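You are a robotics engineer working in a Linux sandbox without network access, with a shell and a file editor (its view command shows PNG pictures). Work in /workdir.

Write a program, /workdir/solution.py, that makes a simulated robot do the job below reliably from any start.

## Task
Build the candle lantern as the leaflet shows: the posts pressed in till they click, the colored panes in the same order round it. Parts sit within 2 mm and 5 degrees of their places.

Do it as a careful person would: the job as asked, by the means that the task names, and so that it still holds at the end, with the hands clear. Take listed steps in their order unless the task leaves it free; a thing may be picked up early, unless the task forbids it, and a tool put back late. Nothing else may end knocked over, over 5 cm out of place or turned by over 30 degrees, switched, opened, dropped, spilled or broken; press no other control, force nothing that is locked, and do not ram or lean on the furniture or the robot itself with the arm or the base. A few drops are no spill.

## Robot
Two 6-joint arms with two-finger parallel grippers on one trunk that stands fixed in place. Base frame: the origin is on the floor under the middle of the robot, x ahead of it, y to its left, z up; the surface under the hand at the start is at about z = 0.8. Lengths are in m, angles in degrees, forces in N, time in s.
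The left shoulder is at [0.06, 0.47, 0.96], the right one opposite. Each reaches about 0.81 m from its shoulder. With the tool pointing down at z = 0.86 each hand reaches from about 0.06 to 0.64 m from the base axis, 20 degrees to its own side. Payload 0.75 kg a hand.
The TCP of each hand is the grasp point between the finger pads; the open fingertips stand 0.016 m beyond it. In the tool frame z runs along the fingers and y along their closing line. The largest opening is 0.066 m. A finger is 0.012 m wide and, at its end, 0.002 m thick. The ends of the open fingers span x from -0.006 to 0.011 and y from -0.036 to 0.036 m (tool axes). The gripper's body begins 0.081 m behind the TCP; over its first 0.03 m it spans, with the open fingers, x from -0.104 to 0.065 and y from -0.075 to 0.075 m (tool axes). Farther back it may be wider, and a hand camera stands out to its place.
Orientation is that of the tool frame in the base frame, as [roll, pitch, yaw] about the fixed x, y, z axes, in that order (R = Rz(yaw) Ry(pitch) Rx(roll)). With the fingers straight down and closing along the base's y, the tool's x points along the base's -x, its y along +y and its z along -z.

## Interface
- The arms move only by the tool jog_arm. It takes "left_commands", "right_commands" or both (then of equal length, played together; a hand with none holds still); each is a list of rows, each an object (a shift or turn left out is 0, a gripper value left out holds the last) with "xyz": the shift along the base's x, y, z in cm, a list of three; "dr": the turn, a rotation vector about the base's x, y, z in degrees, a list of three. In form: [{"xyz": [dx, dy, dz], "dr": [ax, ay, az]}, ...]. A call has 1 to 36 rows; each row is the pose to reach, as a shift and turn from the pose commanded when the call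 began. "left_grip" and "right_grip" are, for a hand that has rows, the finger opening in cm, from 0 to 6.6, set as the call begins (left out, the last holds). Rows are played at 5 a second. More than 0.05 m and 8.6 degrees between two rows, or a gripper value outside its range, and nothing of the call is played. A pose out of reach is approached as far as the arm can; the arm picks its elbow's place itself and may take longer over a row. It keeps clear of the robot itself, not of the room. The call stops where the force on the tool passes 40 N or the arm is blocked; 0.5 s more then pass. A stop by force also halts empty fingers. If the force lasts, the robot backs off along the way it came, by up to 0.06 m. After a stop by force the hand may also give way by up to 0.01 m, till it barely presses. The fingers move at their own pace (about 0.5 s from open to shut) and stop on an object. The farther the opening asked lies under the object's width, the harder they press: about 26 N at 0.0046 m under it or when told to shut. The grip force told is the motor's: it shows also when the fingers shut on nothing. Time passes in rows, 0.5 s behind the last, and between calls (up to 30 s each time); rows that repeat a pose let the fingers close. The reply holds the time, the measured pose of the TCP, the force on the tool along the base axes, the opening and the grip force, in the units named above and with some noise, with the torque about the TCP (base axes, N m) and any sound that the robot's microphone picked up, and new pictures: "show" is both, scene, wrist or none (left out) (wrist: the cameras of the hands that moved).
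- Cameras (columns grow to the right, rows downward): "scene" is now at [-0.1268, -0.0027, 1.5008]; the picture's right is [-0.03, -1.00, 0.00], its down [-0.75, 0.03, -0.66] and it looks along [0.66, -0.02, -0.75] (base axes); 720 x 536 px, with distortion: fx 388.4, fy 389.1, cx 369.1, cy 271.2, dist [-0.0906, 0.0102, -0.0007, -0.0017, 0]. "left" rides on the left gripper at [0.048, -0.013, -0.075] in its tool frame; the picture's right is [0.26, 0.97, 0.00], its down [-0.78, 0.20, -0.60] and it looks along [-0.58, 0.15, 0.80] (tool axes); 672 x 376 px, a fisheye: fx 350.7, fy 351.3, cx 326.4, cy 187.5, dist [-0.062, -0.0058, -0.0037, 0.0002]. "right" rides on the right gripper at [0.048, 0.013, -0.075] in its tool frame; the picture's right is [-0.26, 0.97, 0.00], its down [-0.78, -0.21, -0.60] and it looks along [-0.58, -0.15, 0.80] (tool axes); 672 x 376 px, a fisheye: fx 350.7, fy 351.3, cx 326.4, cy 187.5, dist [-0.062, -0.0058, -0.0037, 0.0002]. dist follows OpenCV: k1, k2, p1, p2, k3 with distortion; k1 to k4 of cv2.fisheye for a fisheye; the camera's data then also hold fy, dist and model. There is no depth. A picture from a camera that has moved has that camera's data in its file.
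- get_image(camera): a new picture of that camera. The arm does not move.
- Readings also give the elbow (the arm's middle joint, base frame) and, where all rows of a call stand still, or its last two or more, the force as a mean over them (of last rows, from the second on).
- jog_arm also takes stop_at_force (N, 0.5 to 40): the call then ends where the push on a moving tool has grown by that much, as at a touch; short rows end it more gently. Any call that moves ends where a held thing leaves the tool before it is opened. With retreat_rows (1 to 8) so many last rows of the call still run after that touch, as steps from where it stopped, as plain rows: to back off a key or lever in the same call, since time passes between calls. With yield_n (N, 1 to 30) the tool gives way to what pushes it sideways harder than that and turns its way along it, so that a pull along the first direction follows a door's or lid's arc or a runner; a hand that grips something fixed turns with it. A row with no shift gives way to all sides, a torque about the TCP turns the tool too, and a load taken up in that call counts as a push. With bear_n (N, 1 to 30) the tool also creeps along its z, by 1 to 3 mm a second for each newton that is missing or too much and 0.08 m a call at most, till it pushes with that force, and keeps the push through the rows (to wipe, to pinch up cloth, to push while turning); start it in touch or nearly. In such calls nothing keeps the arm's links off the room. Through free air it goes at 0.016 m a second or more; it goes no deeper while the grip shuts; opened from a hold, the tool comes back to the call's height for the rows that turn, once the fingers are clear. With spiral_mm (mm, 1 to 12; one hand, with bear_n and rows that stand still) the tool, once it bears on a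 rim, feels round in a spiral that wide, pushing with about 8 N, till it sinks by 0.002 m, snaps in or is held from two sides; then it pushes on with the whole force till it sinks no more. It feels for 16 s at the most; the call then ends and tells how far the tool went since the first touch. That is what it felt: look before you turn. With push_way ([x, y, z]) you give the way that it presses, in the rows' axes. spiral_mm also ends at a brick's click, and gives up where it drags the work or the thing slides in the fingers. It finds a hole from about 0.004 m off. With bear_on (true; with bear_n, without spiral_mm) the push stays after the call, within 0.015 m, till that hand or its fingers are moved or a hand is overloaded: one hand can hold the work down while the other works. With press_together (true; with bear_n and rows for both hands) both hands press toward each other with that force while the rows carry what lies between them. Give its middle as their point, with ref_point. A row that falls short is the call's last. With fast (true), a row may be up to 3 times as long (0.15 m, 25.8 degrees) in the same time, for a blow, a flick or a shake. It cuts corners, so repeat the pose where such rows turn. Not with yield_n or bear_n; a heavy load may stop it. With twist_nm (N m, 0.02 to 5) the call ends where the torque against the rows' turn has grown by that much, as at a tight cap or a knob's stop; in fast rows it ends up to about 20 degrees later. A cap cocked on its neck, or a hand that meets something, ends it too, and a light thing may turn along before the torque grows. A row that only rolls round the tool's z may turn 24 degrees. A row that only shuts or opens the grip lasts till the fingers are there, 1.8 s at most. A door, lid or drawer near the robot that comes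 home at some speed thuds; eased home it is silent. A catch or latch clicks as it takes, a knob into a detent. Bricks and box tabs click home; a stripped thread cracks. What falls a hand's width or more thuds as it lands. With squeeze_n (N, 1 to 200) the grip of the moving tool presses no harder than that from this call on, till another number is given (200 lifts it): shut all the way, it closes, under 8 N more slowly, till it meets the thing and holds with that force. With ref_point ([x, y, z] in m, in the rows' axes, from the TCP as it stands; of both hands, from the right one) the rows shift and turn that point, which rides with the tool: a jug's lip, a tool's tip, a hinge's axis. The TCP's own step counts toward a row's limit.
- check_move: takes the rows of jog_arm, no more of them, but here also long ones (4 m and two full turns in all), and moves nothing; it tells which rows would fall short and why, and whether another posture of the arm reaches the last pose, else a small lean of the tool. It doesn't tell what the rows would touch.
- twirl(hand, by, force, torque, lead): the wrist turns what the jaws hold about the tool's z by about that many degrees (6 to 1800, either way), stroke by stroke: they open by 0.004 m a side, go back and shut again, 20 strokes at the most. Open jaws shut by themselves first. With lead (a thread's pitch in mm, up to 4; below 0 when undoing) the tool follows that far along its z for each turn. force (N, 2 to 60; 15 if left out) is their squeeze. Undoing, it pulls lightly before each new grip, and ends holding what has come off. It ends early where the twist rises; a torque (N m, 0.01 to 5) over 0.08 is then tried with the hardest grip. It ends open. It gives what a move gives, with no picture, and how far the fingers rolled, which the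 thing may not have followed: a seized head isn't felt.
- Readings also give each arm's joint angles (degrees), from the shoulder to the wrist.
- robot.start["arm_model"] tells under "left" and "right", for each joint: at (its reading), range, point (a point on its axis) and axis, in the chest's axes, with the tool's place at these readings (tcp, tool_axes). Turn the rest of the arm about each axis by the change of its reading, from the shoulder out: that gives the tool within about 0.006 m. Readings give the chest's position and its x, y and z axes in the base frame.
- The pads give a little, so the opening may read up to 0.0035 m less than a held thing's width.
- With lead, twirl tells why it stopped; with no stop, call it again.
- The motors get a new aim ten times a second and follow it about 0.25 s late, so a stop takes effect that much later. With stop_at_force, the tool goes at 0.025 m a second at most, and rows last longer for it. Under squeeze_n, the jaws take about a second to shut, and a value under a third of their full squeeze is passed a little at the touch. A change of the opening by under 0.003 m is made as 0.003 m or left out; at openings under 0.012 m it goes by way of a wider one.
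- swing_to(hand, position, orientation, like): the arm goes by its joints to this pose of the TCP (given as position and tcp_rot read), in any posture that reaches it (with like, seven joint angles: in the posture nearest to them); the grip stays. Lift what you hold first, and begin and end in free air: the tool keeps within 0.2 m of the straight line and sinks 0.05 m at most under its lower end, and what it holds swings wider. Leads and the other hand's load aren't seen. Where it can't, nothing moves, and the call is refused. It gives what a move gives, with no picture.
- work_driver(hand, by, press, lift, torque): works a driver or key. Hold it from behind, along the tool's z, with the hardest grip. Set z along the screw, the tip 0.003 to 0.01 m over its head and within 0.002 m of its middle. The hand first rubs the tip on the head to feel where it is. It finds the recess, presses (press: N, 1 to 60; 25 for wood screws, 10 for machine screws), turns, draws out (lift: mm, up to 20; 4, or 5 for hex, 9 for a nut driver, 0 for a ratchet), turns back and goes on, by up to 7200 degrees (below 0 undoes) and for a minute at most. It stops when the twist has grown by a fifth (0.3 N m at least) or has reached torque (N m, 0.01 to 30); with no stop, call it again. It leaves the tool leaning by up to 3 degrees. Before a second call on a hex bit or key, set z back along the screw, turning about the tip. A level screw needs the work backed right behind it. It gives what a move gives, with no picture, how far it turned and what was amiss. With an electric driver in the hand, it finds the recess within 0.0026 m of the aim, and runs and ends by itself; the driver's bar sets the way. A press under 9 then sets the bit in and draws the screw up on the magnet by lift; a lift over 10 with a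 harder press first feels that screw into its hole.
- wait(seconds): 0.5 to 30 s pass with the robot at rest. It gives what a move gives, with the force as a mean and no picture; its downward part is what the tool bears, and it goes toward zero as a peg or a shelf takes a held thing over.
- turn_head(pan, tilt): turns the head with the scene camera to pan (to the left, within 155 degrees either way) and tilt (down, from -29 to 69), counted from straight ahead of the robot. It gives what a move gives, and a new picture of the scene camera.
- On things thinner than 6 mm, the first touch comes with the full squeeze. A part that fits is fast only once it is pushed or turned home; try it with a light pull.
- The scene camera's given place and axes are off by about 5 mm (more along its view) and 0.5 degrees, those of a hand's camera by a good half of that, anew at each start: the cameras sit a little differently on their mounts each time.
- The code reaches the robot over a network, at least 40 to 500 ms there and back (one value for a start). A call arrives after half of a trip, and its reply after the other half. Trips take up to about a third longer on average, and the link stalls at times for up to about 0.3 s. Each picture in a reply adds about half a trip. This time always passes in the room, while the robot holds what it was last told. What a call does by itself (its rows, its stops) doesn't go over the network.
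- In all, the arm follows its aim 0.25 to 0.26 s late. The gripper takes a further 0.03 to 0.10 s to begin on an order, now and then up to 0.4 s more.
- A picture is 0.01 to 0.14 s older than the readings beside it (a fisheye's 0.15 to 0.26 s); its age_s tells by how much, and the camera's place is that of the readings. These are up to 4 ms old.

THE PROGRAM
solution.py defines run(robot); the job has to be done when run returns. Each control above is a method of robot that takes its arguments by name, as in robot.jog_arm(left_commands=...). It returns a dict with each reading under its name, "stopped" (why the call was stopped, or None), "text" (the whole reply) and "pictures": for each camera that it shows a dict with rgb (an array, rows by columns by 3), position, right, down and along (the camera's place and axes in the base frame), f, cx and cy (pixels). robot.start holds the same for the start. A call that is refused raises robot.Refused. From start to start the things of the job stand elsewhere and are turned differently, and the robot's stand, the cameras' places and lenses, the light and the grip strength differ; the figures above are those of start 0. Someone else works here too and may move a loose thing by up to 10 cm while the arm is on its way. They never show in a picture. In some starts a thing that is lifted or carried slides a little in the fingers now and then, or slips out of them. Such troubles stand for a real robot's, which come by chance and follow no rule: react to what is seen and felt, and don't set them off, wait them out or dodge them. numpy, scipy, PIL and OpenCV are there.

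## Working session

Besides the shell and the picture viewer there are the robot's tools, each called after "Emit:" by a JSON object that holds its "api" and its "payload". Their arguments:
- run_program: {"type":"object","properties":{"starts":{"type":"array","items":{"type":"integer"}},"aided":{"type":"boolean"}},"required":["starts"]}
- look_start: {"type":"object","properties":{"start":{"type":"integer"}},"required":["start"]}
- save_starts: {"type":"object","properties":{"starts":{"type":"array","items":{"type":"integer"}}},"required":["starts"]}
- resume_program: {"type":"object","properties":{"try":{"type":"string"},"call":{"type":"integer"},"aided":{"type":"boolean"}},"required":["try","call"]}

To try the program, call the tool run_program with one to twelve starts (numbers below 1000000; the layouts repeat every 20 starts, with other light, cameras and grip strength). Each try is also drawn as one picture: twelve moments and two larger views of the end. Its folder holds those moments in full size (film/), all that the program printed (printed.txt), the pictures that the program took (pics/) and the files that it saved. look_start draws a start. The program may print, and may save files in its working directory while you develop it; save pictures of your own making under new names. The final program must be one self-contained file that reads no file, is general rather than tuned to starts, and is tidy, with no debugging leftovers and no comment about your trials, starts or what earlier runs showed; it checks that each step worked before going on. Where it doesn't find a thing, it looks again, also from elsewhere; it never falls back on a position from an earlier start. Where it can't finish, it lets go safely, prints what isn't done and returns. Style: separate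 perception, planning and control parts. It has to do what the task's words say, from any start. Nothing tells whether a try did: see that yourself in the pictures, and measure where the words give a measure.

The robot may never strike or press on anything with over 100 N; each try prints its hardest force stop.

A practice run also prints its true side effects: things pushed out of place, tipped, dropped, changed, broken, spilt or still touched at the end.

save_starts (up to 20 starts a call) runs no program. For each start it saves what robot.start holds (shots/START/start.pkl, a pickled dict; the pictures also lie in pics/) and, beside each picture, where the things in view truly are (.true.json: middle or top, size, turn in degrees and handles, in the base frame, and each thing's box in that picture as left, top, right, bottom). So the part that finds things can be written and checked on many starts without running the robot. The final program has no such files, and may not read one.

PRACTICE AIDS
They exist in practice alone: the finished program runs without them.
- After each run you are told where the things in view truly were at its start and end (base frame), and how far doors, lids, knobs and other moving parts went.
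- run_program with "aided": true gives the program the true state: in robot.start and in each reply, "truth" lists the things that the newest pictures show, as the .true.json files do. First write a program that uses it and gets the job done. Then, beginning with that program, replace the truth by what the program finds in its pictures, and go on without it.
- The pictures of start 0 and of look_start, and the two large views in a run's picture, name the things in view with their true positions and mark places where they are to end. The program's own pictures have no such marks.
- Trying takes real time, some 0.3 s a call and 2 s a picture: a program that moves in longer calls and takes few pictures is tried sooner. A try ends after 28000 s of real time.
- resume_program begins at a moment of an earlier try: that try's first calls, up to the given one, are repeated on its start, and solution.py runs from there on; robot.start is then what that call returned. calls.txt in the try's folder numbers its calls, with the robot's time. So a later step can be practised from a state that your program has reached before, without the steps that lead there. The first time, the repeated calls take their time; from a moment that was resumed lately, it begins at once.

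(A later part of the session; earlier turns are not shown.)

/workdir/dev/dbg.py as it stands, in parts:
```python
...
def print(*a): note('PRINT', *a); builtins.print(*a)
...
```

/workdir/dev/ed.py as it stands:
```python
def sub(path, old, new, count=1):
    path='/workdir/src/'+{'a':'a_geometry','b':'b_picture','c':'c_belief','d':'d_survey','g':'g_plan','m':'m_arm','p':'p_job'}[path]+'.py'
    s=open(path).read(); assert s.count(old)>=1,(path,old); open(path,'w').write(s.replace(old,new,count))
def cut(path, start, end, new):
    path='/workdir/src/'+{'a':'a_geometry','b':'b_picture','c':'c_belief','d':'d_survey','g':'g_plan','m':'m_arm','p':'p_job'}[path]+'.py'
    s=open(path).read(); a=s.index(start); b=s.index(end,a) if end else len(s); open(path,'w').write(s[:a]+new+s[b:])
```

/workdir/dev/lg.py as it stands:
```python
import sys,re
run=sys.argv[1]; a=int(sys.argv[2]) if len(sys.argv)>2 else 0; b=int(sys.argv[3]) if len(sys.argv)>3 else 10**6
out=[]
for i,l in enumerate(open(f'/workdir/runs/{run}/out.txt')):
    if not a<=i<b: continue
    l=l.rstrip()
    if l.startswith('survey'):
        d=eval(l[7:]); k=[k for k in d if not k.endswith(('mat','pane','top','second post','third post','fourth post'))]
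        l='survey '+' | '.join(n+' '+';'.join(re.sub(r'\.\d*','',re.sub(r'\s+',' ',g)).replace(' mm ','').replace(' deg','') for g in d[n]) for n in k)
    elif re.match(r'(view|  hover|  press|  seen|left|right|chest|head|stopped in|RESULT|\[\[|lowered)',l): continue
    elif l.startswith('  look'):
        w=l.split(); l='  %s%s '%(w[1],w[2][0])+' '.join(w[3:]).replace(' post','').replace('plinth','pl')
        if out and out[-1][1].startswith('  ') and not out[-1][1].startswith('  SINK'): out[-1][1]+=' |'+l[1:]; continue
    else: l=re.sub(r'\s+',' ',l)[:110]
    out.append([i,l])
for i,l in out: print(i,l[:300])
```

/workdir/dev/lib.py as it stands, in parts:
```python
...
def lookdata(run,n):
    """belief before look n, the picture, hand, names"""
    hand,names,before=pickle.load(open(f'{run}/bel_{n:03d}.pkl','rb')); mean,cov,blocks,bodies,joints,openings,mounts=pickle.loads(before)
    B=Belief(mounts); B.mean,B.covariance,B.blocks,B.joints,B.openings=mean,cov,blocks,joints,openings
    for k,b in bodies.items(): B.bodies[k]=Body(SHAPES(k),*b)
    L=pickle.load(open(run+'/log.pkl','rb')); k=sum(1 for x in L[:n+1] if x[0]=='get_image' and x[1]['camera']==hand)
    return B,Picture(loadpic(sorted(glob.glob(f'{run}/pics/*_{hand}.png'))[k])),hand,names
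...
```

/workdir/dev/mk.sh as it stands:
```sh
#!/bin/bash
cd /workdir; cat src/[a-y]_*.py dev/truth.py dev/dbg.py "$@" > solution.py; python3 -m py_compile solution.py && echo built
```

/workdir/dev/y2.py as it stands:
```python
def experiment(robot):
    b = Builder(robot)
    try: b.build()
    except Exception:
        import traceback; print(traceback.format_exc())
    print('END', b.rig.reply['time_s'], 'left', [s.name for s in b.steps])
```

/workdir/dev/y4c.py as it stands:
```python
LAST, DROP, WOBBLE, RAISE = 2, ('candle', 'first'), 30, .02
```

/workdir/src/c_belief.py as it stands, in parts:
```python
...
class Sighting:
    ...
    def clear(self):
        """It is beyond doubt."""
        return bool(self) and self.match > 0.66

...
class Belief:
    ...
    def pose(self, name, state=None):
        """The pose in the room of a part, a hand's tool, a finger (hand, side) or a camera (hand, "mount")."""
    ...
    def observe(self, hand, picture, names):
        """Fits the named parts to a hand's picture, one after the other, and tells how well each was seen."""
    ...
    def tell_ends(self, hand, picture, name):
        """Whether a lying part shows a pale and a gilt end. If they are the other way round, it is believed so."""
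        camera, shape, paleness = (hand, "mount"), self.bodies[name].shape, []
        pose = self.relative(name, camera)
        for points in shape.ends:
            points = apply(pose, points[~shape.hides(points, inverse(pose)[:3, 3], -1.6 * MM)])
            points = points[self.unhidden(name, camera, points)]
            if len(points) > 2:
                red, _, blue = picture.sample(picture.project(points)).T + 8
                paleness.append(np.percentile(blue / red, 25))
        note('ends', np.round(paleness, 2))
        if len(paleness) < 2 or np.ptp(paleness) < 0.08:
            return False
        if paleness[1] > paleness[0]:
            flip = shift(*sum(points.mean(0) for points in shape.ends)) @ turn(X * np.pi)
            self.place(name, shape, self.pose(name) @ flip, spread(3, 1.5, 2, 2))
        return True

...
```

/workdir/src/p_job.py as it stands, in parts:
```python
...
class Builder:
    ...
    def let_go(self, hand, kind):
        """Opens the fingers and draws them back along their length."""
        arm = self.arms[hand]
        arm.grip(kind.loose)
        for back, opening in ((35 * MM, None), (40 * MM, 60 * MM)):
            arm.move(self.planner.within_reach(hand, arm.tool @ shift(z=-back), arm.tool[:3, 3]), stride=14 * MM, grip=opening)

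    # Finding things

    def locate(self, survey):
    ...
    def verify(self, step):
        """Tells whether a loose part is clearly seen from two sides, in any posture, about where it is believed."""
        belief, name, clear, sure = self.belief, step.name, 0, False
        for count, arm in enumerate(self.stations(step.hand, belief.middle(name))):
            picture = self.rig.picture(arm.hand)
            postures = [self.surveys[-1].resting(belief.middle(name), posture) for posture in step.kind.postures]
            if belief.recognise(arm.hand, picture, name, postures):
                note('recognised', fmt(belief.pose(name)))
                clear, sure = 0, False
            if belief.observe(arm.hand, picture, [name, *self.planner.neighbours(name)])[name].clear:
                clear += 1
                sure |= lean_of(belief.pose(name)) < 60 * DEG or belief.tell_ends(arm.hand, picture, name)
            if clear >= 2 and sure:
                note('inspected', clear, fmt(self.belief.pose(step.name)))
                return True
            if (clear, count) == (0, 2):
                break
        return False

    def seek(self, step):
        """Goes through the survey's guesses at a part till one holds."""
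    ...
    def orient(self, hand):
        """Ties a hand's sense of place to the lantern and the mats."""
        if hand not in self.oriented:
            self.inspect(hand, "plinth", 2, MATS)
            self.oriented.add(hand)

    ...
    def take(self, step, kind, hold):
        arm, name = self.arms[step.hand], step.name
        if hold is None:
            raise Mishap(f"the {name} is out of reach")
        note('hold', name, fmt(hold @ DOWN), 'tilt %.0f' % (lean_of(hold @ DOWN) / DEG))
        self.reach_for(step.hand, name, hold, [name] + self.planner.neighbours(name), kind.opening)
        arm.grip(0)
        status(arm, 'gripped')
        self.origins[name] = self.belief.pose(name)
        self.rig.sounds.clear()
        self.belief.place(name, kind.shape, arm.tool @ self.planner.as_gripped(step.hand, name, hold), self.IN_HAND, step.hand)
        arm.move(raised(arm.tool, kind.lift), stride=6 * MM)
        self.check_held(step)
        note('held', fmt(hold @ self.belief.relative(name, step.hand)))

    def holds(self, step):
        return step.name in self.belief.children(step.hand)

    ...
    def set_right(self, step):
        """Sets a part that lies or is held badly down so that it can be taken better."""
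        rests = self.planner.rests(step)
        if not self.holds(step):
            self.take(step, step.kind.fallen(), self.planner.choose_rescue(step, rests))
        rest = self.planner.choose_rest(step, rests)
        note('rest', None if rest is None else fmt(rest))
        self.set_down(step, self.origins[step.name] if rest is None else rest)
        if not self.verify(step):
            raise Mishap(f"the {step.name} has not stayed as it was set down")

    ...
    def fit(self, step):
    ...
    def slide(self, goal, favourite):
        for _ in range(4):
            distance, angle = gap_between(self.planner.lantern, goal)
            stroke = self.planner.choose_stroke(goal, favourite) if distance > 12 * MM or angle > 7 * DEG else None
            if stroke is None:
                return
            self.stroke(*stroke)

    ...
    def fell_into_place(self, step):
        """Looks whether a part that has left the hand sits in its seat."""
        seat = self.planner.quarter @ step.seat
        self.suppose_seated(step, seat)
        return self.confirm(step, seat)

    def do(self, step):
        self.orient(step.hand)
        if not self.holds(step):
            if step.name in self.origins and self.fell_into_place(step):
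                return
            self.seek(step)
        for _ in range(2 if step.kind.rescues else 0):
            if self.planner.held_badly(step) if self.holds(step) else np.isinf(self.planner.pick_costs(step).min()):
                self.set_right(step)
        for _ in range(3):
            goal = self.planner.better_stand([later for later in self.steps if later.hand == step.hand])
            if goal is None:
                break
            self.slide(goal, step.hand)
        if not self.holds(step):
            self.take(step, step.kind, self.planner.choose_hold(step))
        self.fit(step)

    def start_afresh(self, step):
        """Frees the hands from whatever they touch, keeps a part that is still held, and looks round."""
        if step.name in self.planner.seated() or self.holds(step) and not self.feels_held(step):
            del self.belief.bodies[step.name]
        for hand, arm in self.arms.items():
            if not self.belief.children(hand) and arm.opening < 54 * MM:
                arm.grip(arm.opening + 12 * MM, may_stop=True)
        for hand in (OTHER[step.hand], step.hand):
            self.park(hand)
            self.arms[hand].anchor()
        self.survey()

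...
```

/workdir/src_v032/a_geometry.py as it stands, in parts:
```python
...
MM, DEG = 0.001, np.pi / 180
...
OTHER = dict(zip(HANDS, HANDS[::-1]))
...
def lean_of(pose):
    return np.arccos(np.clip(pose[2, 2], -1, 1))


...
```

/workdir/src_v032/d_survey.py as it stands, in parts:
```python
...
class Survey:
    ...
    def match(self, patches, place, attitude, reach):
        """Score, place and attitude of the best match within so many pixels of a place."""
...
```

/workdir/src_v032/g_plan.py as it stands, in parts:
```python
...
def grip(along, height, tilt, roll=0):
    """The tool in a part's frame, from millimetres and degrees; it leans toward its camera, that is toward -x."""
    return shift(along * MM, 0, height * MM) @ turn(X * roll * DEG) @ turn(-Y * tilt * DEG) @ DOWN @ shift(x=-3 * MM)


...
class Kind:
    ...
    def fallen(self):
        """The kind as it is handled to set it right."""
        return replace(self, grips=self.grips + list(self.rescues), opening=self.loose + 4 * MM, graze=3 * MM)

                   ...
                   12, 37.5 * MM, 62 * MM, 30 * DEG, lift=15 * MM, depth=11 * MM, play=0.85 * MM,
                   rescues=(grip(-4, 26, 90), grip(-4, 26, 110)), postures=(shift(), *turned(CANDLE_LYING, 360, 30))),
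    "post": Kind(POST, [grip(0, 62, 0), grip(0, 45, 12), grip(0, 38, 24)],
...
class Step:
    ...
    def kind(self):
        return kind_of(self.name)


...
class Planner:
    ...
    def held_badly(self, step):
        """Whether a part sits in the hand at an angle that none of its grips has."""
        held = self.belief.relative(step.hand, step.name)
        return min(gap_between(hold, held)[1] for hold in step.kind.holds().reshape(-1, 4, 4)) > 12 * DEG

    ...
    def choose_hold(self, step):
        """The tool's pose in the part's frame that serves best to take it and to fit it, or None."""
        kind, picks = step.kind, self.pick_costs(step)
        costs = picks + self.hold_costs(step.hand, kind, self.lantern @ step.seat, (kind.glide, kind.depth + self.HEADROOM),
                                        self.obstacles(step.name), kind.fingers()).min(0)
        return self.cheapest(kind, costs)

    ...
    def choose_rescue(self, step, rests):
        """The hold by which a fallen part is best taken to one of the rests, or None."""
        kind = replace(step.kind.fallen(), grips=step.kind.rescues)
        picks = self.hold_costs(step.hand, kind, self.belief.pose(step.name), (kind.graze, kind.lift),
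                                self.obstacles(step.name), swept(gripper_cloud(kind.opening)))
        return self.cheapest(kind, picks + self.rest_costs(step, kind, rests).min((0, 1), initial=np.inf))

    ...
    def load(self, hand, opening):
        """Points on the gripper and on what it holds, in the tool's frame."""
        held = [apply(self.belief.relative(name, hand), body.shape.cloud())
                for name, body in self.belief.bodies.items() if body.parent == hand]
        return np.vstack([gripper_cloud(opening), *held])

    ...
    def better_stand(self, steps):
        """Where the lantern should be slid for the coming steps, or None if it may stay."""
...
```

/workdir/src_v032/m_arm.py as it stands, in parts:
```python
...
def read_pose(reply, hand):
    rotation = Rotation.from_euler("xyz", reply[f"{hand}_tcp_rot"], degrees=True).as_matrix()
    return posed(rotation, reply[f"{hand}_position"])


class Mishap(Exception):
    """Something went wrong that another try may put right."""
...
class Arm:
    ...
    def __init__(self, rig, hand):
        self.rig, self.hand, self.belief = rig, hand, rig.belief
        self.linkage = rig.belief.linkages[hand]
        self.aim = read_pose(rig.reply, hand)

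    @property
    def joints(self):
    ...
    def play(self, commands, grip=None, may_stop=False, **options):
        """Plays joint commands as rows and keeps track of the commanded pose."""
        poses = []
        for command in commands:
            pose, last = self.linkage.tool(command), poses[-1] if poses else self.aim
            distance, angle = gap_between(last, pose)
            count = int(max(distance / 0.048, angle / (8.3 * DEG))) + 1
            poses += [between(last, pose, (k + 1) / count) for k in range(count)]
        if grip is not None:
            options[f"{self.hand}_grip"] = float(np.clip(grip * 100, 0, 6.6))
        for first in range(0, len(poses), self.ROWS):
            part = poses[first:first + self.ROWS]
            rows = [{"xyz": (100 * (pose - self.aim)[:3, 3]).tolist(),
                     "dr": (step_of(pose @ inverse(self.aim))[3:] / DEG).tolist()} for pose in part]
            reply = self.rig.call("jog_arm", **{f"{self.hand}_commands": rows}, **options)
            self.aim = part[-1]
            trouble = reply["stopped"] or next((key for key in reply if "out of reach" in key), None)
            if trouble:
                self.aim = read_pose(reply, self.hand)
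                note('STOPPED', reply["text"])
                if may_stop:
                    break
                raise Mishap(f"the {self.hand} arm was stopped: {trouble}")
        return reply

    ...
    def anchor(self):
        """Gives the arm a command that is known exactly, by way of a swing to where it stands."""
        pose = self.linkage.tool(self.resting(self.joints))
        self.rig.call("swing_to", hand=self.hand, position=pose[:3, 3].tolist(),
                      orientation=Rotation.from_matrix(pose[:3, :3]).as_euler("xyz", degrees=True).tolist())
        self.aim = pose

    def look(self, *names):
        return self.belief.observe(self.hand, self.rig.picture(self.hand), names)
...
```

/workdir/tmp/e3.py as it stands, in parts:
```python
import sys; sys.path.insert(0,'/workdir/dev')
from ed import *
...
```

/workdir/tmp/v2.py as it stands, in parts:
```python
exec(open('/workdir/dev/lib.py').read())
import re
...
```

```bash
cd /workdir; python3 dev/lg.py 032_start82 0 30 | cut -c1-200; python3 dev/lg.py 032_start82 100 135 | cut -c1-200
```

```text
0 ===== candle
1 survey plinth [345 -6 818 ][ 0 0 -20] | first post [436 149 820 ][0 0 0] | candle [486 82 800 ][ 0 0 -10]
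3   9l pl:228/0.98 mat:69/0.99 pane mat:91/0.65 | 11l pl:226/1.00 mat:70/0.97 pane mat:126/0.70 | 13l candle:72/0.92 first:76/0.88 | 15l candle:71/0.86 first:72/0.90
10 inspected 2 [482.85 86.19 803.4 ] mm [18.6 0.6 -9.9] deg
11 stroke left plinth [ 3. 41. 8.] mm [ 0. -0. 0.] deg [346.17 -5.8 818.05] mm [ 0.1 -0.1 -109.5] deg [337.97 13.
12   17l pl:161/0.97 | 19l pl:176/0.98
14 reach plinth [-0.03 1.2 1.27] mm [-0.2 0.1 -0.2] deg
15 gripped #21 t71 F [-1.1, 3.1, 0.4] w 0.041
16 slid #22 t73 F [-1.3, 0.9, 0.8] w 0.041
17 [336.51 12.37 818. ] mm [ -0. -0. -94.8] deg
18 slid more #24 t76 F [0.9, -1.0, -0.1] w 0.041
19 [336.23 12.66 818. ] mm [ -0. -0. -94.6] deg
21   29l pl:216/0.99 mat:66/1.00 pane mat:85/0.66
22 slid to [336.47 12.8 817.91] mm [ 0. 0. -94.5] deg goal [337.97 13.77 818. ] mm [ -0. -0. -94.5] deg
23 hold candle [ 2.9 0. 40.78] mm [ 0. -15. 0.] deg tilt 15
24   31l candle:109/0.93 first:265/0.98 | 33l candle:139/0.91 first:219/0.99
26 reach candle [ 0.01 0.16 -1.71] mm [-0.1 -0.1 0.2] deg
27 gripped #35 t101 F [5.8, -7.0, 1.4] w 0.035
28   37l candle:188/0.96
29 held [-1.02 0.18 -0.7 ] mm [-0.1 0.7 -0.1] deg
100 inspected 2 [353.62 325.88 827.11] mm [-69.5 72.3 66.6] deg
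101 hold candle [-4.88 0. 37.78] mm [ 0. -68. 0.] deg tilt 68
102   105l candle:93/0.92 fourth:165/0.96 third:0/0.00 | 107l candle:104/0.87 fourth:188/0.95 third:0/0.00
104 reach candle [-0.52 0.81 1.87] mm [-0.4 0.2 -0.3] deg
105 gripped #109 t333 F [3.3, -0.5, -0.4] w 0.0348
106   111l candle:154/0.90
107 held [-2.75 0.1 -0.86] mm [-0. 1.2 0.1] deg
109   115r pl:97/0.96 candle:25/0.88 | 117r pl:106/0.97 candle:26/0.96 | 118l candle:155/0.87 pl:79/1.00 | 120r pl:104/0.99 candle:23/1.00 | 121l candle:156/0.87 pl:125/0.97 | 123r pl:102/0.97 candle:
118  SINK [0. 0.] [[0.69, -0.01, -6.72], [0.69, -0.01, -6.72]] F [-1.8 9.1 0.9] free 1.4 q [ 80.12 58.52 60.88 -68
119   126r pl:95/0.97 candle:14/0.93 | 127l candle:108/0.89 pl:186/0.85 | 129r pl:92/0.93 candle:13/0.85 | 130l candle:105/0.94 pl:183/0.94 | 134r pl:141/0.97 candle:45/0.93
130 ===== first post
131 hold first post [ 3. 0. 62.] mm [ 0. -0. 0.] deg tilt 0
132   137l first:91/0.92 second:150/0.91 | 139l first:119/0.93 second:209/0.99
134 reach first post [1.17 0.86 1.69] mm [-0.2 0.2 -0. ] deg
```

```bash
cd /workdir; cat > tmp/e4.py <<'E'
import sys; sys.path.insert(0,'/workdir/dev')
from ed import *
sub('m','''        self.aim = read_pose(rig.reply, hand)

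''','''        self.aim, self.adrift = read_pose(rig.reply, hand), False

''')
sub('m','''                self.aim = read_pose(reply, self.hand)
''','''                self.aim, self.adrift = read_pose(reply, self.hand), True
''')
sub('m','''        """Gives the arm a command that is known exactly, by way of a swing to where it stands."""''','''        """Gives the arm a command that is known exactly, which after a stop it is not, by a swing to where it stands."""''')
sub('m','''        self.aim = pose

''','''        self.aim, self.adrift = pose, False

''')
sub('p','''stride=14 * MM, grip=opening)
''','''stride=14 * MM, grip=opening)
        if arm.adrift:
            arm.anchor()
''')
sub('p','''                sure |= lean_of(belief.pose(name)) < 60 * DEG or belief.tell_ends(arm.hand, picture, name)''',
'''                sure |= belief.tell_ends(arm.hand, picture, name) or lean_of(belief.pose(name)) < 60 * DEG''')
sub('c','"""Whether a lying part shows a pale and a gilt end.','"""Whether a part shows a pale and a gilt end.')
sub('g','rescues=(grip(-4, 26, 90), grip(-4, 26, 110)),','rescues=(grip(-4, 26, 90), grip(-4, 26, 110), grip(0, 10, 135), grip(0, 10, -135)),\n                  ')
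sub('g','''        kind = replace(step.kind.fallen(), grips=step.kind.rescues)
''','''        kind = step.kind.fallen()
''')
cut('p','    def do(self, step):','    def start_afresh(','''    def get_ready(self, step):
        """Slides the lantern as the coming steps need and takes the part. Tells whether that is held so as to fit."""
        if self.holds(step) and step.kind.rescues and self.planner.held_badly(step):
            return False
        for _ in range(3):
            goal = self.planner.better_stand([later for later in self.steps if later.hand == step.hand])
            if goal is None:
                break
            self.slide(goal, step.hand)
        hold = None if self.holds(step) else self.planner.choose_hold(step)
        if hold is not None:
            self.take(step, step.kind, hold)
        return self.holds(step)

    def do(self, step):
        self.orient(OTHER[step.hand] if self.holds(step) else step.hand)
        if not self.holds(step):
            if step.name in self.origins and self.fell_into_place(step):
                return
            self.seek(step)
        for tries_left in (3, 2, 1, 0):
            if self.get_ready(step):
                return self.fit(step)
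            if not (tries_left and step.kind.rescues):
                raise Mishap(f"the {step.name} is out of reach")
            self.set_right(step)

''')
sub('p','''        if hold is None:
            raise Mishap(f"the {name} is out of reach")
        note('hold\'''','''        note('hold\'''')
sub('p','''            self.take(step, step.kind.fallen(), self.planner.choose_rescue(step, rests))
''','''            hold = self.planner.choose_rescue(step, rests)
            if hold is None:
                raise Mishap(f"the {step.name} is out of reach")
            self.take(step, step.kind.fallen(), hold)
''')
E
python3 tmp/e4.py; dev/mk.sh dev/y2.py && python3 dev/mock.py 3 | tail -1
cat > tmp/v4.py <<'E'
exec(open('/workdir/dev/lib.py').read())
import re
LOG=[]
def note(*a): LOG.append(a[1])
for run in sorted(glob.glob('runs/02[5-8]_*')+glob.glob('runs/03[012]_*')):
    if not glob.glob(run+'/bel_*'): continue
    lines=open(run+'/out.txt').read().splitlines(); res=[]
    for i,l in enumerate(lines):
        if l.startswith('hold') and '032_start76' not in run: break
        m=re.match(r'  look (\d+) left candle:\d+/([\d.]+)',l)
        if m and float(m[2])>.66 and lines[i-1].startswith(('view','recog')):
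            try: B,pic,hand,names=lookdata(run,int(m[1]))
            except Exception as e: continue
            B.observe(hand,pic,names[:1]); LOG.clear(); B.tell_ends(hand,pic,'candle'); res.append(str(LOG[0]))
    print(run[5:].replace('start',''),*res,end='; ')
E
python3 tmp/v4.py
```

```text
built
3 cpu 38 pics 183 handgap 40 limits 0 PRINT END 791.6000000000248 left []
025_15 [0.77 0.45] [0.73 0.47]; 025_16 [0.77 0.47] [0.7  0.48]; 025_20 [0.79 0.48] [0.71 0.45]; 025_22 [0.67 0.29] [0.65 0.26]; 025_24 [0.74 0.46] [0.7  0.47]; 025_26 [0.68 0.41] [0.68 0.45]; 025_27 [0.7  0.31] [0.69 0.41]; 025_3 [0.66 0.38] [0.63 0.28]; 025_5 [0.78 0.51] [0.8  0.51]; 025_52 [0.67 0.25] [0.65 0.28] [0.68 0.25] [0.58 0.24] [0.65 0.27] [0.59 0.24]; 025_58 [0.69 0.26] [0.71 0.29]; 025_9 [0.59 0.34] [0.66 0.33]; 026_66 [0.69 0.43] [0.68 0.45]; 026_72 [0.75 0.28] [0.76 0.29]; 027_60 [0.77 0.49] [0.69 0.48]; 027_61 [0.66 0.33] [0.7  0.33]; 027_64 [0.73 0.46] [0.69 0.46]; 027_67 [0.68 0.29] [0.66 0.39]; 027_68 [0.73 0.44] [0.74 0.5 ]; 027_70 [0.67 0.42] [0.67 0.38]; 027_71 [0.75 0.46] [0.75 0.5 ]; 027_73 [0.79 0.5 ] [0.7  0.49]; 027_74 [0.63 0.41] [0.58 0.4 ]; 027_77 [0.61 0.38] [0.64 0.36]; 027_78 [0.66 0.23] [0.65 0.31]; 027_79 [0.7  0.42] [0.72 0.47]; 028_80 [0.7  0.47] [0.65 0.45]; 028_81 [0.65 0.31] [0.69 0.31]; 028_93 [0.7  0.45] [0.64 0.43]; 030_67 [0.66 0.3 ] [0.7  0.39]; 030_70 [0.51 0.45] [0.67 0.35]; 030_74 [0.63 0.41] [0.59 0.4 ]; 030_80 [0.71 0.45] [0.65 0.45]; 030_81 [0.64 0.3 ] [0.66 0.3 ]; 030_93 [0.69 0.45] [0.62 0.44]; 031_61 [0.7  0.32] [0.72 0.33]; 031_64 [0.74 0.45] [0.69 0.46]; 031_66 [0.69 0.42] [0.7  0.44]; 031_68 [0.73 0.45] [0.75 0.49]; 031_72 [0.74 0.29] [0.73 0.31]; 031_73 [0.78 0.5 ] [0.76 0.5 ] [0.78 0.47] [0.78 0.48]; 032_64 [0.74 0.47] [0.7  0.47]; 032_70 [0.63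 0.47] [0.68 0.34]; 032_72 [0.76 0.28] [0.74 0.31]; 032_75 [0.75 0.45] [0.73 0.46]; 032_76 [0.77 0.48] [0.73 0.49] [0.63 0.48] [0.48 0.82] [0.42 0.71] [0.44 0.8 ] [0.38 0.76] [0.41 0.8 ] [0.38 0.78] [0.37 0.77]; 032_82 [0.69 0.28] [0.67 0.26]; 
```

```bash
cd /workdir; cp -r src src_v033; dev/mk.sh dev/y4.py dev/y4c.py; cat > dev/short.py <<'E'
import sys,glob,re
for r in sorted(glob.glob(f'/workdir/runs/{sys.argv[1]}_*')):
    t=open(r+'/out.txt').read().splitlines()
    print(r.split('/')[-1], ' | '.join(re.sub(r'PRINT (While fitting the )?','',l)[:70] for l in t if l.startswith('PRINT')))
E
```

```text
built
```

Emit:
{"api": "run_program", "payload": {"starts": [76,75,64,82,63,65], "aided": true}}

```text
start 76: the program ran to its end; ended at 419 s after 103 calls; force stops 0; side effects: lantern candle on the floor; picture: runs/033_start76/film.png
truly, at the start (base frame, m): lantern plinth middle [0.419, 0.062, 0.809], turned -102.0 degrees; votive candle middle [0.41, 0.299, 0.832], turned 20.0 degrees; blue pane middle [0.407, -0.301, 0.857], turned -90.0 degrees; pink pane middle [0.507, -0.301, 0.857], turned -90.0 degrees; yellow pane middle [0.357, -0.301, 0.857], turned -90.0 degrees; green pane middle [0.457, -0.301, 0.857], turned -90.0 degrees; lantern top middle [0.357, -0.169, 0.836], turned 97.0 degrees; grooved post middle [0.456, 0.455, 0.87], turned -88.0 degrees; grooved post middle [0.458, 0.385, 0.87], turned -88.0 degrees; grooved post middle [0.46, 0.315, 0.87], turned -88.0 degrees; grooved post middle [0.462, 0.245, 0.87], turned -88.0 degrees; pane board middle [0.432, -0.236, 0.81], turned -90.0 degrees; post board middle [0.404, 0.349, 0.81], turned -88.0 degrees; self-inking stamp middle [0.6, 0.22, 0.835], turned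 -90.0 degrees; open ink pad middle [0.605, 0.11, 0.807], turned -90.0 degrees; rubber stamp middle [0.6, 0.3, 0.834], turned -90.0 degrees
truly, at the end (base frame, m): lantern plinth middle [0.419, 0.062, 0.809], turned -102.0 degrees; blue pane middle [0.407, -0.301, 0.857], turned -90.0 degrees; pink pane middle [0.507, -0.301, 0.857], turned -90.0 degrees; yellow pane middle [0.357, -0.301, 0.857], turned -90.0 degrees; green pane middle [0.457, -0.301, 0.857], turned -90.0 degrees; lantern top middle [0.357, -0.169, 0.836], turned 97.0 degrees; grooved post middle [0.456, 0.455, 0.87], turned -88.0 degrees; grooved post middle [0.458, 0.385, 0.87], turned -88.0 degrees; grooved post middle [0.461, 0.315, 0.87], turned -88.0 degrees; grooved post middle [0.479, 0.239, 0.871], turned -90.0 degrees; post board middle [0.404, 0.349, 0.81], turned -88.0 degrees; gift tag middle [0.62, 0.535, 0.8], turned -95.0 degrees; gift tag middle [0.63, 0.615, 0.8], turned -84.0 degrees; paper creaser middle [0.624, 0.465, 0.803], turned -86.0 degrees; rubber stamp middle [0.6, 0.38, 0.834], turned -90.0 degrees
While fitting the candle: practice drop.
While fitting the candle: the candle cannot be found.
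While fitting the candle: the candle cannot be found.
While fitting the candle: the candle cannot be found.
While fitting the candle: the candle cannot be found.
END 418.6 left ['candle', 'first post'] []

start 75: the program ran to its end; ended at 455 s after 107 calls; force stops 0; side effects: none; picture: runs/033_start75/film.png
truly, at the start (base frame, m): lantern plinth middle [0.424, 0.091, 0.809], turned -33.0 degrees; votive candle middle [0.379, 0.397, 0.832], turned -40.0 degrees; blue pane middle [0.389, -0.29, 0.857], turned -93.0 degrees; pink pane middle [0.489, -0.295, 0.857], turned -93.0 degrees; yellow pane middle [0.339, -0.287, 0.857], turned -93.0 degrees; green pane middle [0.439, -0.292, 0.857], turned -93.0 degrees; lantern top middle [0.459, -0.097, 0.836], turned -107.0 degrees; grooved post middle [0.454, 0.484, 0.87], turned -90.0 degrees; grooved post middle [0.454, 0.414, 0.87], turned -90.0 degrees; grooved post middle [0.454, 0.344, 0.87], turned -90.0 degrees; grooved post middle [0.455, 0.274, 0.87], turned -90.0 degrees; pane board middle [0.417, -0.226, 0.81], turned -93.0 degrees; post board middle [0.399, 0.379, 0.81], turned -90.0 degrees; self-inking stamp middle [0.6, 0.22, 0.835], turned -90.0 degrees; open ink pad middle [0.605, 0.11, 0.807], turned -90.0 degrees; leaflet middle [0.658, -0.19, 0.933], turned -90.0 degrees
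truly, at the end (base frame, m): lantern plinth middle [0.424, 0.091, 0.809], turned -33.0 degrees; votive candle middle [0.409, 0.334, 0.828], turned 27.0 degrees; blue pane middle [0.389, -0.29, 0.857], turned -93.0 degrees; pink pane middle [0.489, -0.295, 0.857], turned -93.0 degrees; yellow pane middle [0.339, -0.287, 0.857], turned -93.0 degrees; green pane middle [0.439, -0.292, 0.857], turned -93.0 degrees; lantern top middle [0.459, -0.097, 0.836], turned -107.0 degrees; grooved post middle [0.454, 0.484, 0.87], turned -90.0 degrees; grooved post middle [0.454, 0.414, 0.87], turned -90.0 degrees; grooved post middle [0.454, 0.344, 0.87], turned -90.0 degrees; grooved post middle [0.455, 0.274, 0.87], turned -90.0 degrees; post board middle [0.399, 0.379, 0.81], turned -90.0 degrees; gift tag middle [0.62, 0.535, 0.8], turned -95.0 degrees; gift tag middle [0.63, 0.615, 0.8], turned -84.0 degrees; paper creaser middle [0.624, 0.465, 0.803], turned -86.0 degrees
While fitting the candle: practice drop.
While fitting the candle: the candle is out of reach.
While fitting the candle: the candle is out of reach.
While fitting the candle: the candle is out of reach.
While fitting the candle: the candle is out of reach.
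END 454.8 left ['candle', 'first post'] []

start 64: the program ran to its end; ended at 508 s after 189 calls; force stops 0; side effects: none; picture: runs/033_start64/film.png
truly, at the start (base frame, m): lantern plinth middle [0.345, 0.08, 0.809], turned -114.0 degrees; votive candle middle [0.369, 0.306, 0.832], turned -104.0 degrees; blue pane middle [0.357, -0.27, 0.857], turned -89.0 degrees; pink pane middle [0.457, -0.269, 0.857], turned -89.0 degrees; yellow pane middle [0.307, -0.271, 0.857], turned -89.0 degrees; green pane middle [0.407, -0.269, 0.857], turned -89.0 degrees; lantern top middle [0.323, -0.105, 0.836], turned 135.0 degrees; grooved post middle [0.427, 0.495, 0.87], turned -91.0 degrees; grooved post middle [0.425, 0.425, 0.87], turned -91.0 degrees; grooved post middle [0.424, 0.355, 0.87], turned -91.0 degrees; grooved post middle [0.422, 0.285, 0.87], turned -91.0 degrees; pane board middle [0.381, -0.205, 0.81], turned -89.0 degrees; self-inking stamp middle [0.55, 0.22, 0.835], turned -90.0 degrees; post board middle [0.369, 0.391, 0.81], turned -91.0 degrees; rubber stamp middle [0.55, 0.3, 0.834], turned -90.0 degrees; leaflet middle [0.608, -0.19, 0.933], turned -90.0 degrees
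truly, at the end (base frame, m): lantern plinth middle [0.345, 0.08, 0.809], turned -114.0 degrees; votive candle middle [0.343, 0.08, 0.831], turned -128.0 degrees; blue pane middle [0.357, -0.27, 0.857], turned -89.0 degrees; pink pane middle [0.457, -0.269, 0.857], turned -89.0 degrees; yellow pane middle [0.307, -0.271, 0.857], turned -89.0 degrees; green pane middle [0.407, -0.269, 0.857], turned -89.0 degrees; lantern top middle [0.323, -0.105, 0.836], turned 135.0 degrees; grooved post middle [0.427, 0.495, 0.87], turned -91.0 degrees; grooved post middle [0.425, 0.425, 0.87], turned -91.0 degrees; grooved post middle [0.423, 0.355, 0.87], turned -91.0 degrees; grooved post middle [0.408, 0.105, 0.869], turned 67.0 degrees; open ink pad middle [0.555, 0.11, 0.807], turned -90.0 degrees; self-inking stamp middle [0.55, 0.22, 0.835], turned -90.0 degrees; rubber stamp middle [0.55, 0.3, 0.834], turned -90.0 degrees; blunt pencil middle [0.647, 0.12, 0.803], turned 0.0 degrees; pane board middle [0.381, -0.205, 0.81], turned -89.0 degrees
While fitting the candle: practice drop.
While fitting the first post: practice drop.
END 507.1 left [] []

start 82: the program ran to its end; ended at 551 s after 204 calls; force stops 0; side effects: none; picture: runs/033_start82/film.png
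truly, at the start (base frame, m): lantern plinth middle [0.344, 0.0, 0.809], turned -109.0 degrees; votive candle middle [0.478, 0.086, 0.829], turned -142.0 degrees; blue pane middle [0.338, -0.388, 0.857], turned -95.0 degrees; pink pane middle [0.437, -0.396, 0.857], turned -95.0 degrees; yellow pane middle [0.288, -0.384, 0.857], turned -95.0 degrees; green pane middle [0.387, -0.392, 0.857], turned -95.0 degrees; lantern top middle [0.374, -0.243, 0.836], turned -95.0 degrees; grooved post middle [0.435, 0.365, 0.87], turned -90.0 degrees; grooved post middle [0.435, 0.295, 0.87], turned -90.0 degrees; grooved post middle [0.435, 0.225, 0.87], turned -90.0 degrees; grooved post middle [0.435, 0.155, 0.87], turned -90.0 degrees; pane board middle [0.368, -0.325, 0.81], turned -95.0 degrees; leaflet middle [0.608, -0.29, 0.933], turned -90.0 degrees; post board middle [0.38, 0.26, 0.81], turned -90.0 degrees; self-inking stamp middle [0.55, 0.12, 0.835], turned -90.0 degrees; open ink pad middle [0.555, 0.01, 0.807], turned -90.0 degrees
truly, at the end (base frame, m): lantern plinth middle [0.336, 0.019, 0.809], turned -94.0 degrees; votive candle middle [0.336, 0.018, 0.831], turned -99.0 degrees; blue pane middle [0.338, -0.388, 0.857], turned -95.0 degrees; pink pane middle [0.437, -0.396, 0.857], turned -95.0 degrees; yellow pane middle [0.288, -0.384, 0.857], turned -95.0 degrees; green pane middle [0.387, -0.392, 0.857], turned -95.0 degrees; lantern top middle [0.374, -0.243, 0.836], turned -95.0 degrees; grooved post middle [0.435, 0.365, 0.87], turned -90.0 degrees; grooved post middle [0.435, 0.295, 0.87], turned -90.0 degrees; grooved post middle [0.435, 0.225, 0.87], turned -90.0 degrees; grooved post middle [0.38, -0.032, 0.869], turned -4.0 degrees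; open ink pad middle [0.555, 0.01, 0.807], turned -90.0 degrees; self-inking stamp middle [0.55, 0.12, 0.835], turned -90.0 degrees; blunt pencil middle [0.647, 0.02, 0.803], turned 0.0 degrees; rubber stamp middle [0.55, 0.2, 0.834], turned -90.0 degrees; pane board middle [0.368, -0.325, 0.81], turned -95.0 degrees
While fitting the candle: the candle has been moved.
While fitting the candle: practice drop.
While fitting the first post: practice drop.
END 550.4 left [] []

start 63: the program ran to its end; ended at 500 s after 123 calls; force stops 0; side effects: lantern candle on the floor; picture: runs/033_start63/film.png
truly, at the start (base frame, m): lantern plinth middle [0.369, 0.091, 0.809], turned -1.0 degrees; votive candle middle [0.38, 0.504, 0.832], turned -63.0 degrees; blue pane middle [0.35, -0.294, 0.857], turned -93.0 degrees; pink pane middle [0.449, -0.3, 0.857], turned -93.0 degrees; yellow pane middle [0.3, -0.292, 0.857], turned -93.0 degrees; green pane middle [0.4, -0.297, 0.857], turned -93.0 degrees; lantern top middle [0.336, -0.107, 0.836], turned 99.0 degrees; grooved post middle [0.429, 0.454, 0.87], turned -88.0 degrees; grooved post middle [0.432, 0.385, 0.87], turned -88.0 degrees; grooved post middle [0.435, 0.315, 0.87], turned -88.0 degrees; grooved post middle [0.437, 0.245, 0.87], turned -88.0 degrees; self-inking stamp middle [0.55, 0.22, 0.835], turned -90.0 degrees; post board middle [0.378, 0.347, 0.81], turned -88.0 degrees; rubber stamp middle [0.55, 0.3, 0.834], turned -90.0 degrees; open ink pad middle [0.555, 0.11, 0.807], turned -90.0 degrees; pane board middle [0.378, -0.231, 0.81], turned -93.0 degrees
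truly, at the end (base frame, m): lantern plinth middle [0.369, 0.091, 0.809], turned -1.0 degrees; blue pane middle [0.35, -0.294, 0.857], turned -93.0 degrees; pink pane middle [0.449, -0.3, 0.857], turned -93.0 degrees; yellow pane middle [0.3, -0.292, 0.857], turned -93.0 degrees; green pane middle [0.4, -0.297, 0.857], turned -93.0 degrees; lantern top middle [0.336, -0.107, 0.836], turned 99.0 degrees; grooved post middle [0.443, 0.454, 0.871], turned -88.0 degrees; grooved post middle [0.432, 0.385, 0.87], turned -88.0 degrees; grooved post middle [0.435, 0.315, 0.87], turned -88.0 degrees; grooved post middle [0.437, 0.245, 0.87], turned -88.0 degrees; post board middle [0.378, 0.347, 0.81], turned -88.0 degrees; gift tag middle [0.57, 0.535, 0.8], turned -95.0 degrees; gift tag middle [0.58, 0.615, 0.8], turned -84.0 degrees; paper creaser middle [0.574, 0.465, 0.803], turned -86.0 degrees; rubber stamp middle [0.55, 0.38, 0.834], turned -90.0 degrees; card blank middle [0.57, 0.755, 0.8], turned -94.0 degrees
While fitting the candle: practice drop.
While fitting the candle: the candle cannot be found.
While fitting the candle: the candle cannot be found.
While fitting the candle: the candle cannot be found.
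While fitting the candle: the candle cannot be found.
END 500.2 left ['candle', 'first post'] []

start 65: the program ran to its end; ended at 516 s after 225 calls; force stops 0; side effects: none; picture: runs/033_start65/film.png
truly, at the start (base frame, m): lantern plinth middle [0.325, 0.027, 0.809], turned 176.0 degrees; votive candle middle [0.291, 0.442, 0.832], turned -27.0 degrees; blue pane middle [0.337, -0.339, 0.857], turned -95.0 degrees; pink pane middle [0.437, -0.348, 0.857], turned -95.0 degrees; yellow pane middle [0.288, -0.334, 0.857], turned -95.0 degrees; green pane middle [0.387, -0.343, 0.857], turned -95.0 degrees; lantern top middle [0.398, -0.142, 0.836], turned 87.0 degrees; grooved post middle [0.411, 0.45, 0.87], turned -89.0 degrees; grooved post middle [0.412, 0.38, 0.87], turned -89.0 degrees; grooved post middle [0.412, 0.31, 0.87], turned -89.0 degrees; grooved post middle [0.413, 0.24, 0.87], turned -89.0 degrees; pane board middle [0.369, -0.276, 0.81], turned -95.0 degrees; self-inking stamp middle [0.55, 0.17, 0.835], turned -90.0 degrees; leaflet middle [0.608, -0.24, 0.933], turned -90.0 degrees; post board middle [0.357, 0.344, 0.81], turned -89.0 degrees; rubber stamp middle [0.55, 0.25, 0.834], turned -90.0 degrees
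truly, at the end (base frame, m): lantern plinth middle [0.325, 0.028, 0.809], turned 176.0 degrees; votive candle middle [0.324, 0.027, 0.831], turned -82.0 degrees; blue pane middle [0.337, -0.339, 0.857], turned -95.0 degrees; pink pane middle [0.437, -0.348, 0.857], turned -95.0 degrees; yellow pane middle [0.288, -0.334, 0.857], turned -95.0 degrees; green pane middle [0.387, -0.343, 0.857], turned -95.0 degrees; lantern top middle [0.398, -0.142, 0.836], turned 87.0 degrees; grooved post middle [0.411, 0.463, 0.871], turned -89.0 degrees; grooved post middle [0.412, 0.38, 0.87], turned -89.0 degrees; grooved post middle [0.412, 0.31, 0.87], turned -89.0 degrees; grooved post middle [0.37, -0.023, 0.869], turned -4.0 degrees; pane board middle [0.369, -0.276, 0.81], turned -95.0 degrees; open ink pad middle [0.555, 0.06, 0.807], turned -90.0 degrees; self-inking stamp middle [0.55, 0.17, 0.835], turned -90.0 degrees; leaflet middle [0.608, -0.24, 0.933], turned -90.0 degrees; blunt pencil middle [0.647, 0.07, 0.803], turned 0.0 degrees
While fitting the candle: practice drop.
While fitting the first post: practice drop.
END 515.4 left [] []
```

```bash
cd /workdir; grep -l -E "left the|no longer|slipped|leaves|has left" runs/*/printed.txt runs/*/out.txt 2>/dev/null; grep -h -E "was stopped" runs/*/printed.txt | sort | uniq -c | cut -c1-220
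```

```text
runs/022_start38/printed.txt
runs/027_start71/printed.txt
runs/029_start109/printed.txt
runs/030_start74/printed.txt
runs/031_start68/printed.txt
runs/022_start38/out.txt
runs/027_start71/out.txt
runs/030_start74/out.txt
runs/031_start68/out.txt
      2 While fitting the candle: the left arm was stopped: stopped in row 5 (left hand): the held thing left the tool; the commanded pose is now the measured one.
      1 While fitting the candle: the left arm was stopped: stopped in row 6 (left hand): the held thing left the tool; the commanded pose is now the measured one.
      1 While fitting the candle: the left arm was stopped: stopped in row 7 (left hand): the held thing left the tool; the commanded pose is now the measured one.
      1 While fitting the first post: the left arm was stopped: stopped in row 10 (left hand): the arm was blocked (hand on something outside); the commanded pose is now the measured one.
      2 While fitting the green pane: the left arm was stopped: stopped in row 36 (left hand): the arm was blocked (hand on the other arm); the commanded pose is now the measured one.
      2 While fitting the green pane: the left arm was stopped: stopped in row 36 (left hand): the arm was blocked; the commanded pose is now the measured one.
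      1 While fitting the green pane: the left arm was stopped: stopped in row 4 (left hand): the arm was blocked (hand on the other arm); the commanded pose is now the measured one.
      5 While fitting the pink pane: the left arm was stopped: left hand out of reach, approached as far as the arm can.
      1 While fitting the pink pane: the right arm was stopped: stopped in row 34 (right hand): the held thing left the tool; the commanded pose is now the measured one.
```

```bash
cd /workdir; python3 dev/lg.py 033_start75 | awk '/DROPPED candle/{f=1} f' | head -14; python3 dev/lg.py 033_start82 0 60 | cut -c1-220
```

```text
20 DROPPED candle [ 406.57 383.71 1015.04] mm [-11.4 164.4 -43.8] deg
21 PRINT While fitting the candle: practice drop.
22 ===== candle
23 survey plinth [433 99 818 ][ 0 0 -33] | first post [469 286 820 ][0 0 0] | candle [413 367 828 ][ 52 78 -52]
25   32l pl:223/0.99 mat:59/1.00 pane mat:11/0.00 | 34l pl:237/0.98 mat:183/0.88 pane mat:46/0.80 | 36l pl:192/0.98 candle:52/0.37 | 38l pl:218/0.96 candle:55/0.29 | 40l pl:194/0.96 candle:53/0.60 | 42l pl:213/0.96 candle:51/0.39 | 44l candle:58/0.95 second:105/0.92 third:102/0.94
42 ends [0.68 0.32]
44   46l candle:52/0.92 second:159/0.94 third:49/0.98
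45 ends [0.72 0.3 ]
46 inspected 2 [410.46 357.45 828.67] mm [ 55.3 82.5 -50.9] deg
47 PRINT While fitting the candle: the candle is out of reach.
48 ===== candle
49 survey plinth [436 97 818 ][ 0 0 -32] | first post [469 286 820 ][0 0 0] | candle [413 367 828 ][ 52 78 -52]
51   52l pl:227/0.99 mat:61/1.00 pane mat:11/0.00 | 54l pl:224/0.99 mat:23/0.96 pane mat:89/0.82 | 56l pl:196/0.99 candle:55/0.58 | 58l pl:180/0.92 candle:57/0.35 | 60l pl:211/0.93 candle:57/0.40 | 62l pl:175/0.98 candle:47/0.28 | 64l candle:55/0.87 second:110/0.91 third:108/0.95
68 ends [0.78 0.31]
0 ===== candle
1 survey plinth [345 -5 818 ][ 0 0 -20] | first post [440 149 820 ][0 0 0] | candle [485 82 800 ][ 0 0 13]
3   9l pl:227/0.98 mat:72/0.96 pane mat:92/0.65 | 11l pl:224/0.99 mat:70/0.99 pane mat:124/0.69 | 13l candle:73/0.81 first:77/0.90
8 ends [0.69 0.29]
10   15l candle:73/0.85 first:74/0.84
11 ends [0.66 0.28]
12 inspected 2 [482.14 86.08 803.28] mm [18.6 -2.9 12.9] deg
13 stroke left plinth [ 3. 41. 8.] mm [ 0. -0. 0.] deg [345.17 -5.91 818.03] mm [ 0.1 -0.1 -109.7] deg [337.22 13
14   17l pl:160/0.97 | 19l pl:175/0.99
16 reach plinth [-0.47 0.68 -0.15] mm [-0. -0.1 -0.3] deg
17 gripped #21 t73 F [3.5, -4.4, 0.3] w 0.041
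18 slid #22 t75 F [4.4, -4.2, -0.1] w 0.041
19 [336.77 13.05 818. ] mm [ -0. -0. -95.] deg
20 slid more #24 t78 F [1.7, -2.8, 0.6] w 0.041
21 [336.44 13.47 818. ] mm [ -0. -0. -94.7] deg
23   29l pl:218/1.00 mat:68/0.99 pane mat:84/0.65
24 slid to [336.66 13.09 817.94] mm [ 0.1 0.1 -94.6] deg goal [337.22 13.68 818. ] mm [ -0. -0. -94.7] deg
25 hold candle [ 2.51 -1.45 40.78] mm [ -3.9 -14.7 -29.8] deg tilt 15
26   31l candle:105/0.91 first:209/0.99 | 33l candle:139/0.15 first:160/1.00
28 PRINT While fitting the candle: the candle has been moved.
29 ===== candle
30 survey plinth [337 13 818 ][ 0 0 -4] | first post [437 148 820 ][ 0 0 -1] | candle [473 16 800 ][ 0 0 -12];[445 11 820 ][-3 89 3]
32   40l pl:240/0.97 mat:107/0.96 pane mat:46/0.67 | 42l pl:210/1.00 mat:81/0.98 pane mat:149/0.77 | 44l candle:71/0.92
37 ends [0.68 0.21]
39   46l candle:71/0.92
40 ends [0.59 0.21]
41 inspected 2 [473.58 12.38 796.75] mm [ -0.1 -0.2 -12. ] deg
42 hold candle [ 2.9 0. 40.78] mm [ 0. -15. 0.] deg tilt 15
43   48l candle:108/0.89 | 50l candle:131/0.85
45 reach candle [-0.02 -1.59 -1.91] mm [-0. -0.1 -0. ] deg
46 gripped #52 t157 F [1.7, -1.1, -0.9] w 0.0358
47   54l candle:193/0.92
48 held [-0.78 0.36 -0.35] mm [ 0.1 0.3 -0.2] deg
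49 DROPPED candle [442.87 12.83 907.48] mm [ 54.1 132.5 10.9] deg
50 PRINT While fitting the candle: practice drop.
51 ===== candle
52 survey plinth [335 14 818 ][ 0 0 -4] | first post [437 148 820 ][0 0 0] | candle [467 21 800 ][ 0 0 -9];[444 17 820 ][-5 89 5]
54   67l pl:228/0.99 mat:68/0.97 pane mat:83/0.65 | 69l pl:209/0.99 mat:74/0.99 pane mat:119/0.71 | 71l pl:186/0.98 candle:51/0.49
```

```bash
cd /workdir; python3 - <<'E'
import pickle,glob,numpy as np
np.set_printoptions(precision=3,suppress=True)
for run in ('022_start38','027_start71','030_start74','031_start68'):
    L=pickle.load(open(f'runs/{run}/log.pkl','rb'))
    for i,(n,k,r) in enumerate(L):
        if r.get('stopped') and 'held thing' in r['stopped']:
            h='left' if 'left_commands' in k else 'right'
            g=max(j for j in range(i) if L[j][1].get(h+'_grip')==0)
            print(run,i,h,'rows',len(k[h+'_commands']),r['stopped'][:20],'gripped at',g,L[g][2][h+'_position'],'t',L[g][2]['time_s'],'before',L[i-1][2][h+'_position'],L[i-1][2]['time_s'],'lost at',r[h+'_position'],r['time_s'])
E
grep -n -i "left the\|held" runs/029_start109/calls.txt | head; sed -n 18,30p runs/029_start109/calls.txt | cut -c1-200
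```

```text
022_start38 699 right rows 36 stopped in row 34 (r gripped at 190 [0.4325, -0.2284, 0.8924] t 359.5 before [0.3009, -0.589, 1.0841] 1107.5 lost at [0.2889, -0.0206, 1.1046] 1115.3
18 74.3 s jog_arm
19 75.9 s jog_arm
20 77.9 s jog_arm
21 79.3 s jog_arm
22 80.4 s jog_arm
23 82.0 s jog_arm
24 83.9 s jog_arm
25 85.7 s jog_arm
26 92.1 s jog_arm
27 92.3 s get_image
28 103.3 s jog_arm
29 103.4 s get_image
30 106.0 s jog_armTraceback (most recent call last):
  File "<stdin>", line 9, in <module>
KeyError: 'left_position'
```

```bash
cd /workdir; python3 - <<'E'
import pickle,glob,numpy as np
np.set_printoptions(precision=3,suppress=True)
for run in ('027_start71','030_start74','031_start68'):
    L=pickle.load(open(f'runs/{run}/log.pkl','rb'))
    for i,(n,k,r) in enumerate(L):
        if r.get('stopped') and 'held thing' in r['stopped']:
            h='left'
            g=max(j for j in range(i) if L[j][1].get(h+'_grip')==0)
            print(run,i,r['stopped'][:18])
            for j in range(g,i+1): print('   ',j,L[j][0],len(L[j][1].get('left_commands',[])),L[j][2].get('left_position'),L[j][2].get('time_s'),L[j][2].get('left_width'))
E
grep -B3 -A3 "held thing" runs/022_start38/printed.txt | cut -c1-150
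```

```text
027_start71 38 stopped in row 6 (
    35 jog_arm 4 [0.3129, 0.2062, 0.8503] 99.9 0.0353
    36 jog_arm 6 [0.313, 0.2062, 0.8648] 101.7 0.0353
    37 get_image 0 None None None
    38 jog_arm 25 [0.343, 0.1441, 0.9011] 104.8 0.0
030_start74 53 stopped in row 7 (
    50 jog_arm 4 [0.502, 0.303, 0.8497] 134.2 0.0353
    51 jog_arm 6 [0.5013, 0.3032, 0.8631] 136.1 0.0353
    52 get_image 0 None None None
    53 jog_arm 26 [0.5025, 0.3043, 0.9913] 139.4 0.0
031_start68 56 stopped in row 5 (
    53 jog_arm 4 [0.3596, 0.4309, 0.8475] 158.2 0.0347
    54 jog_arm 6 [0.359, 0.4309, 0.8625] 160.1 0.0347
    55 get_image 0 None None None
    56 jog_arm 32 [0.3581, 0.432, 0.9537] 163.3 0.0
While fitting the pink pane: the pink pane does not go in.
While fitting the pink pane: the pink pane does not go in.
While fitting the pink pane: the pink pane does not go in.
While fitting the pink pane: the right arm was stopped: stopped in row 34 (right hand): the held thing left the tool; the commanded pose is now the me
While fitting the pink pane: the pink pane cannot be found.
END 1158.1 left ['pink pane', 'blue pane', 'green pane', 'yellow pane', 'top']
```

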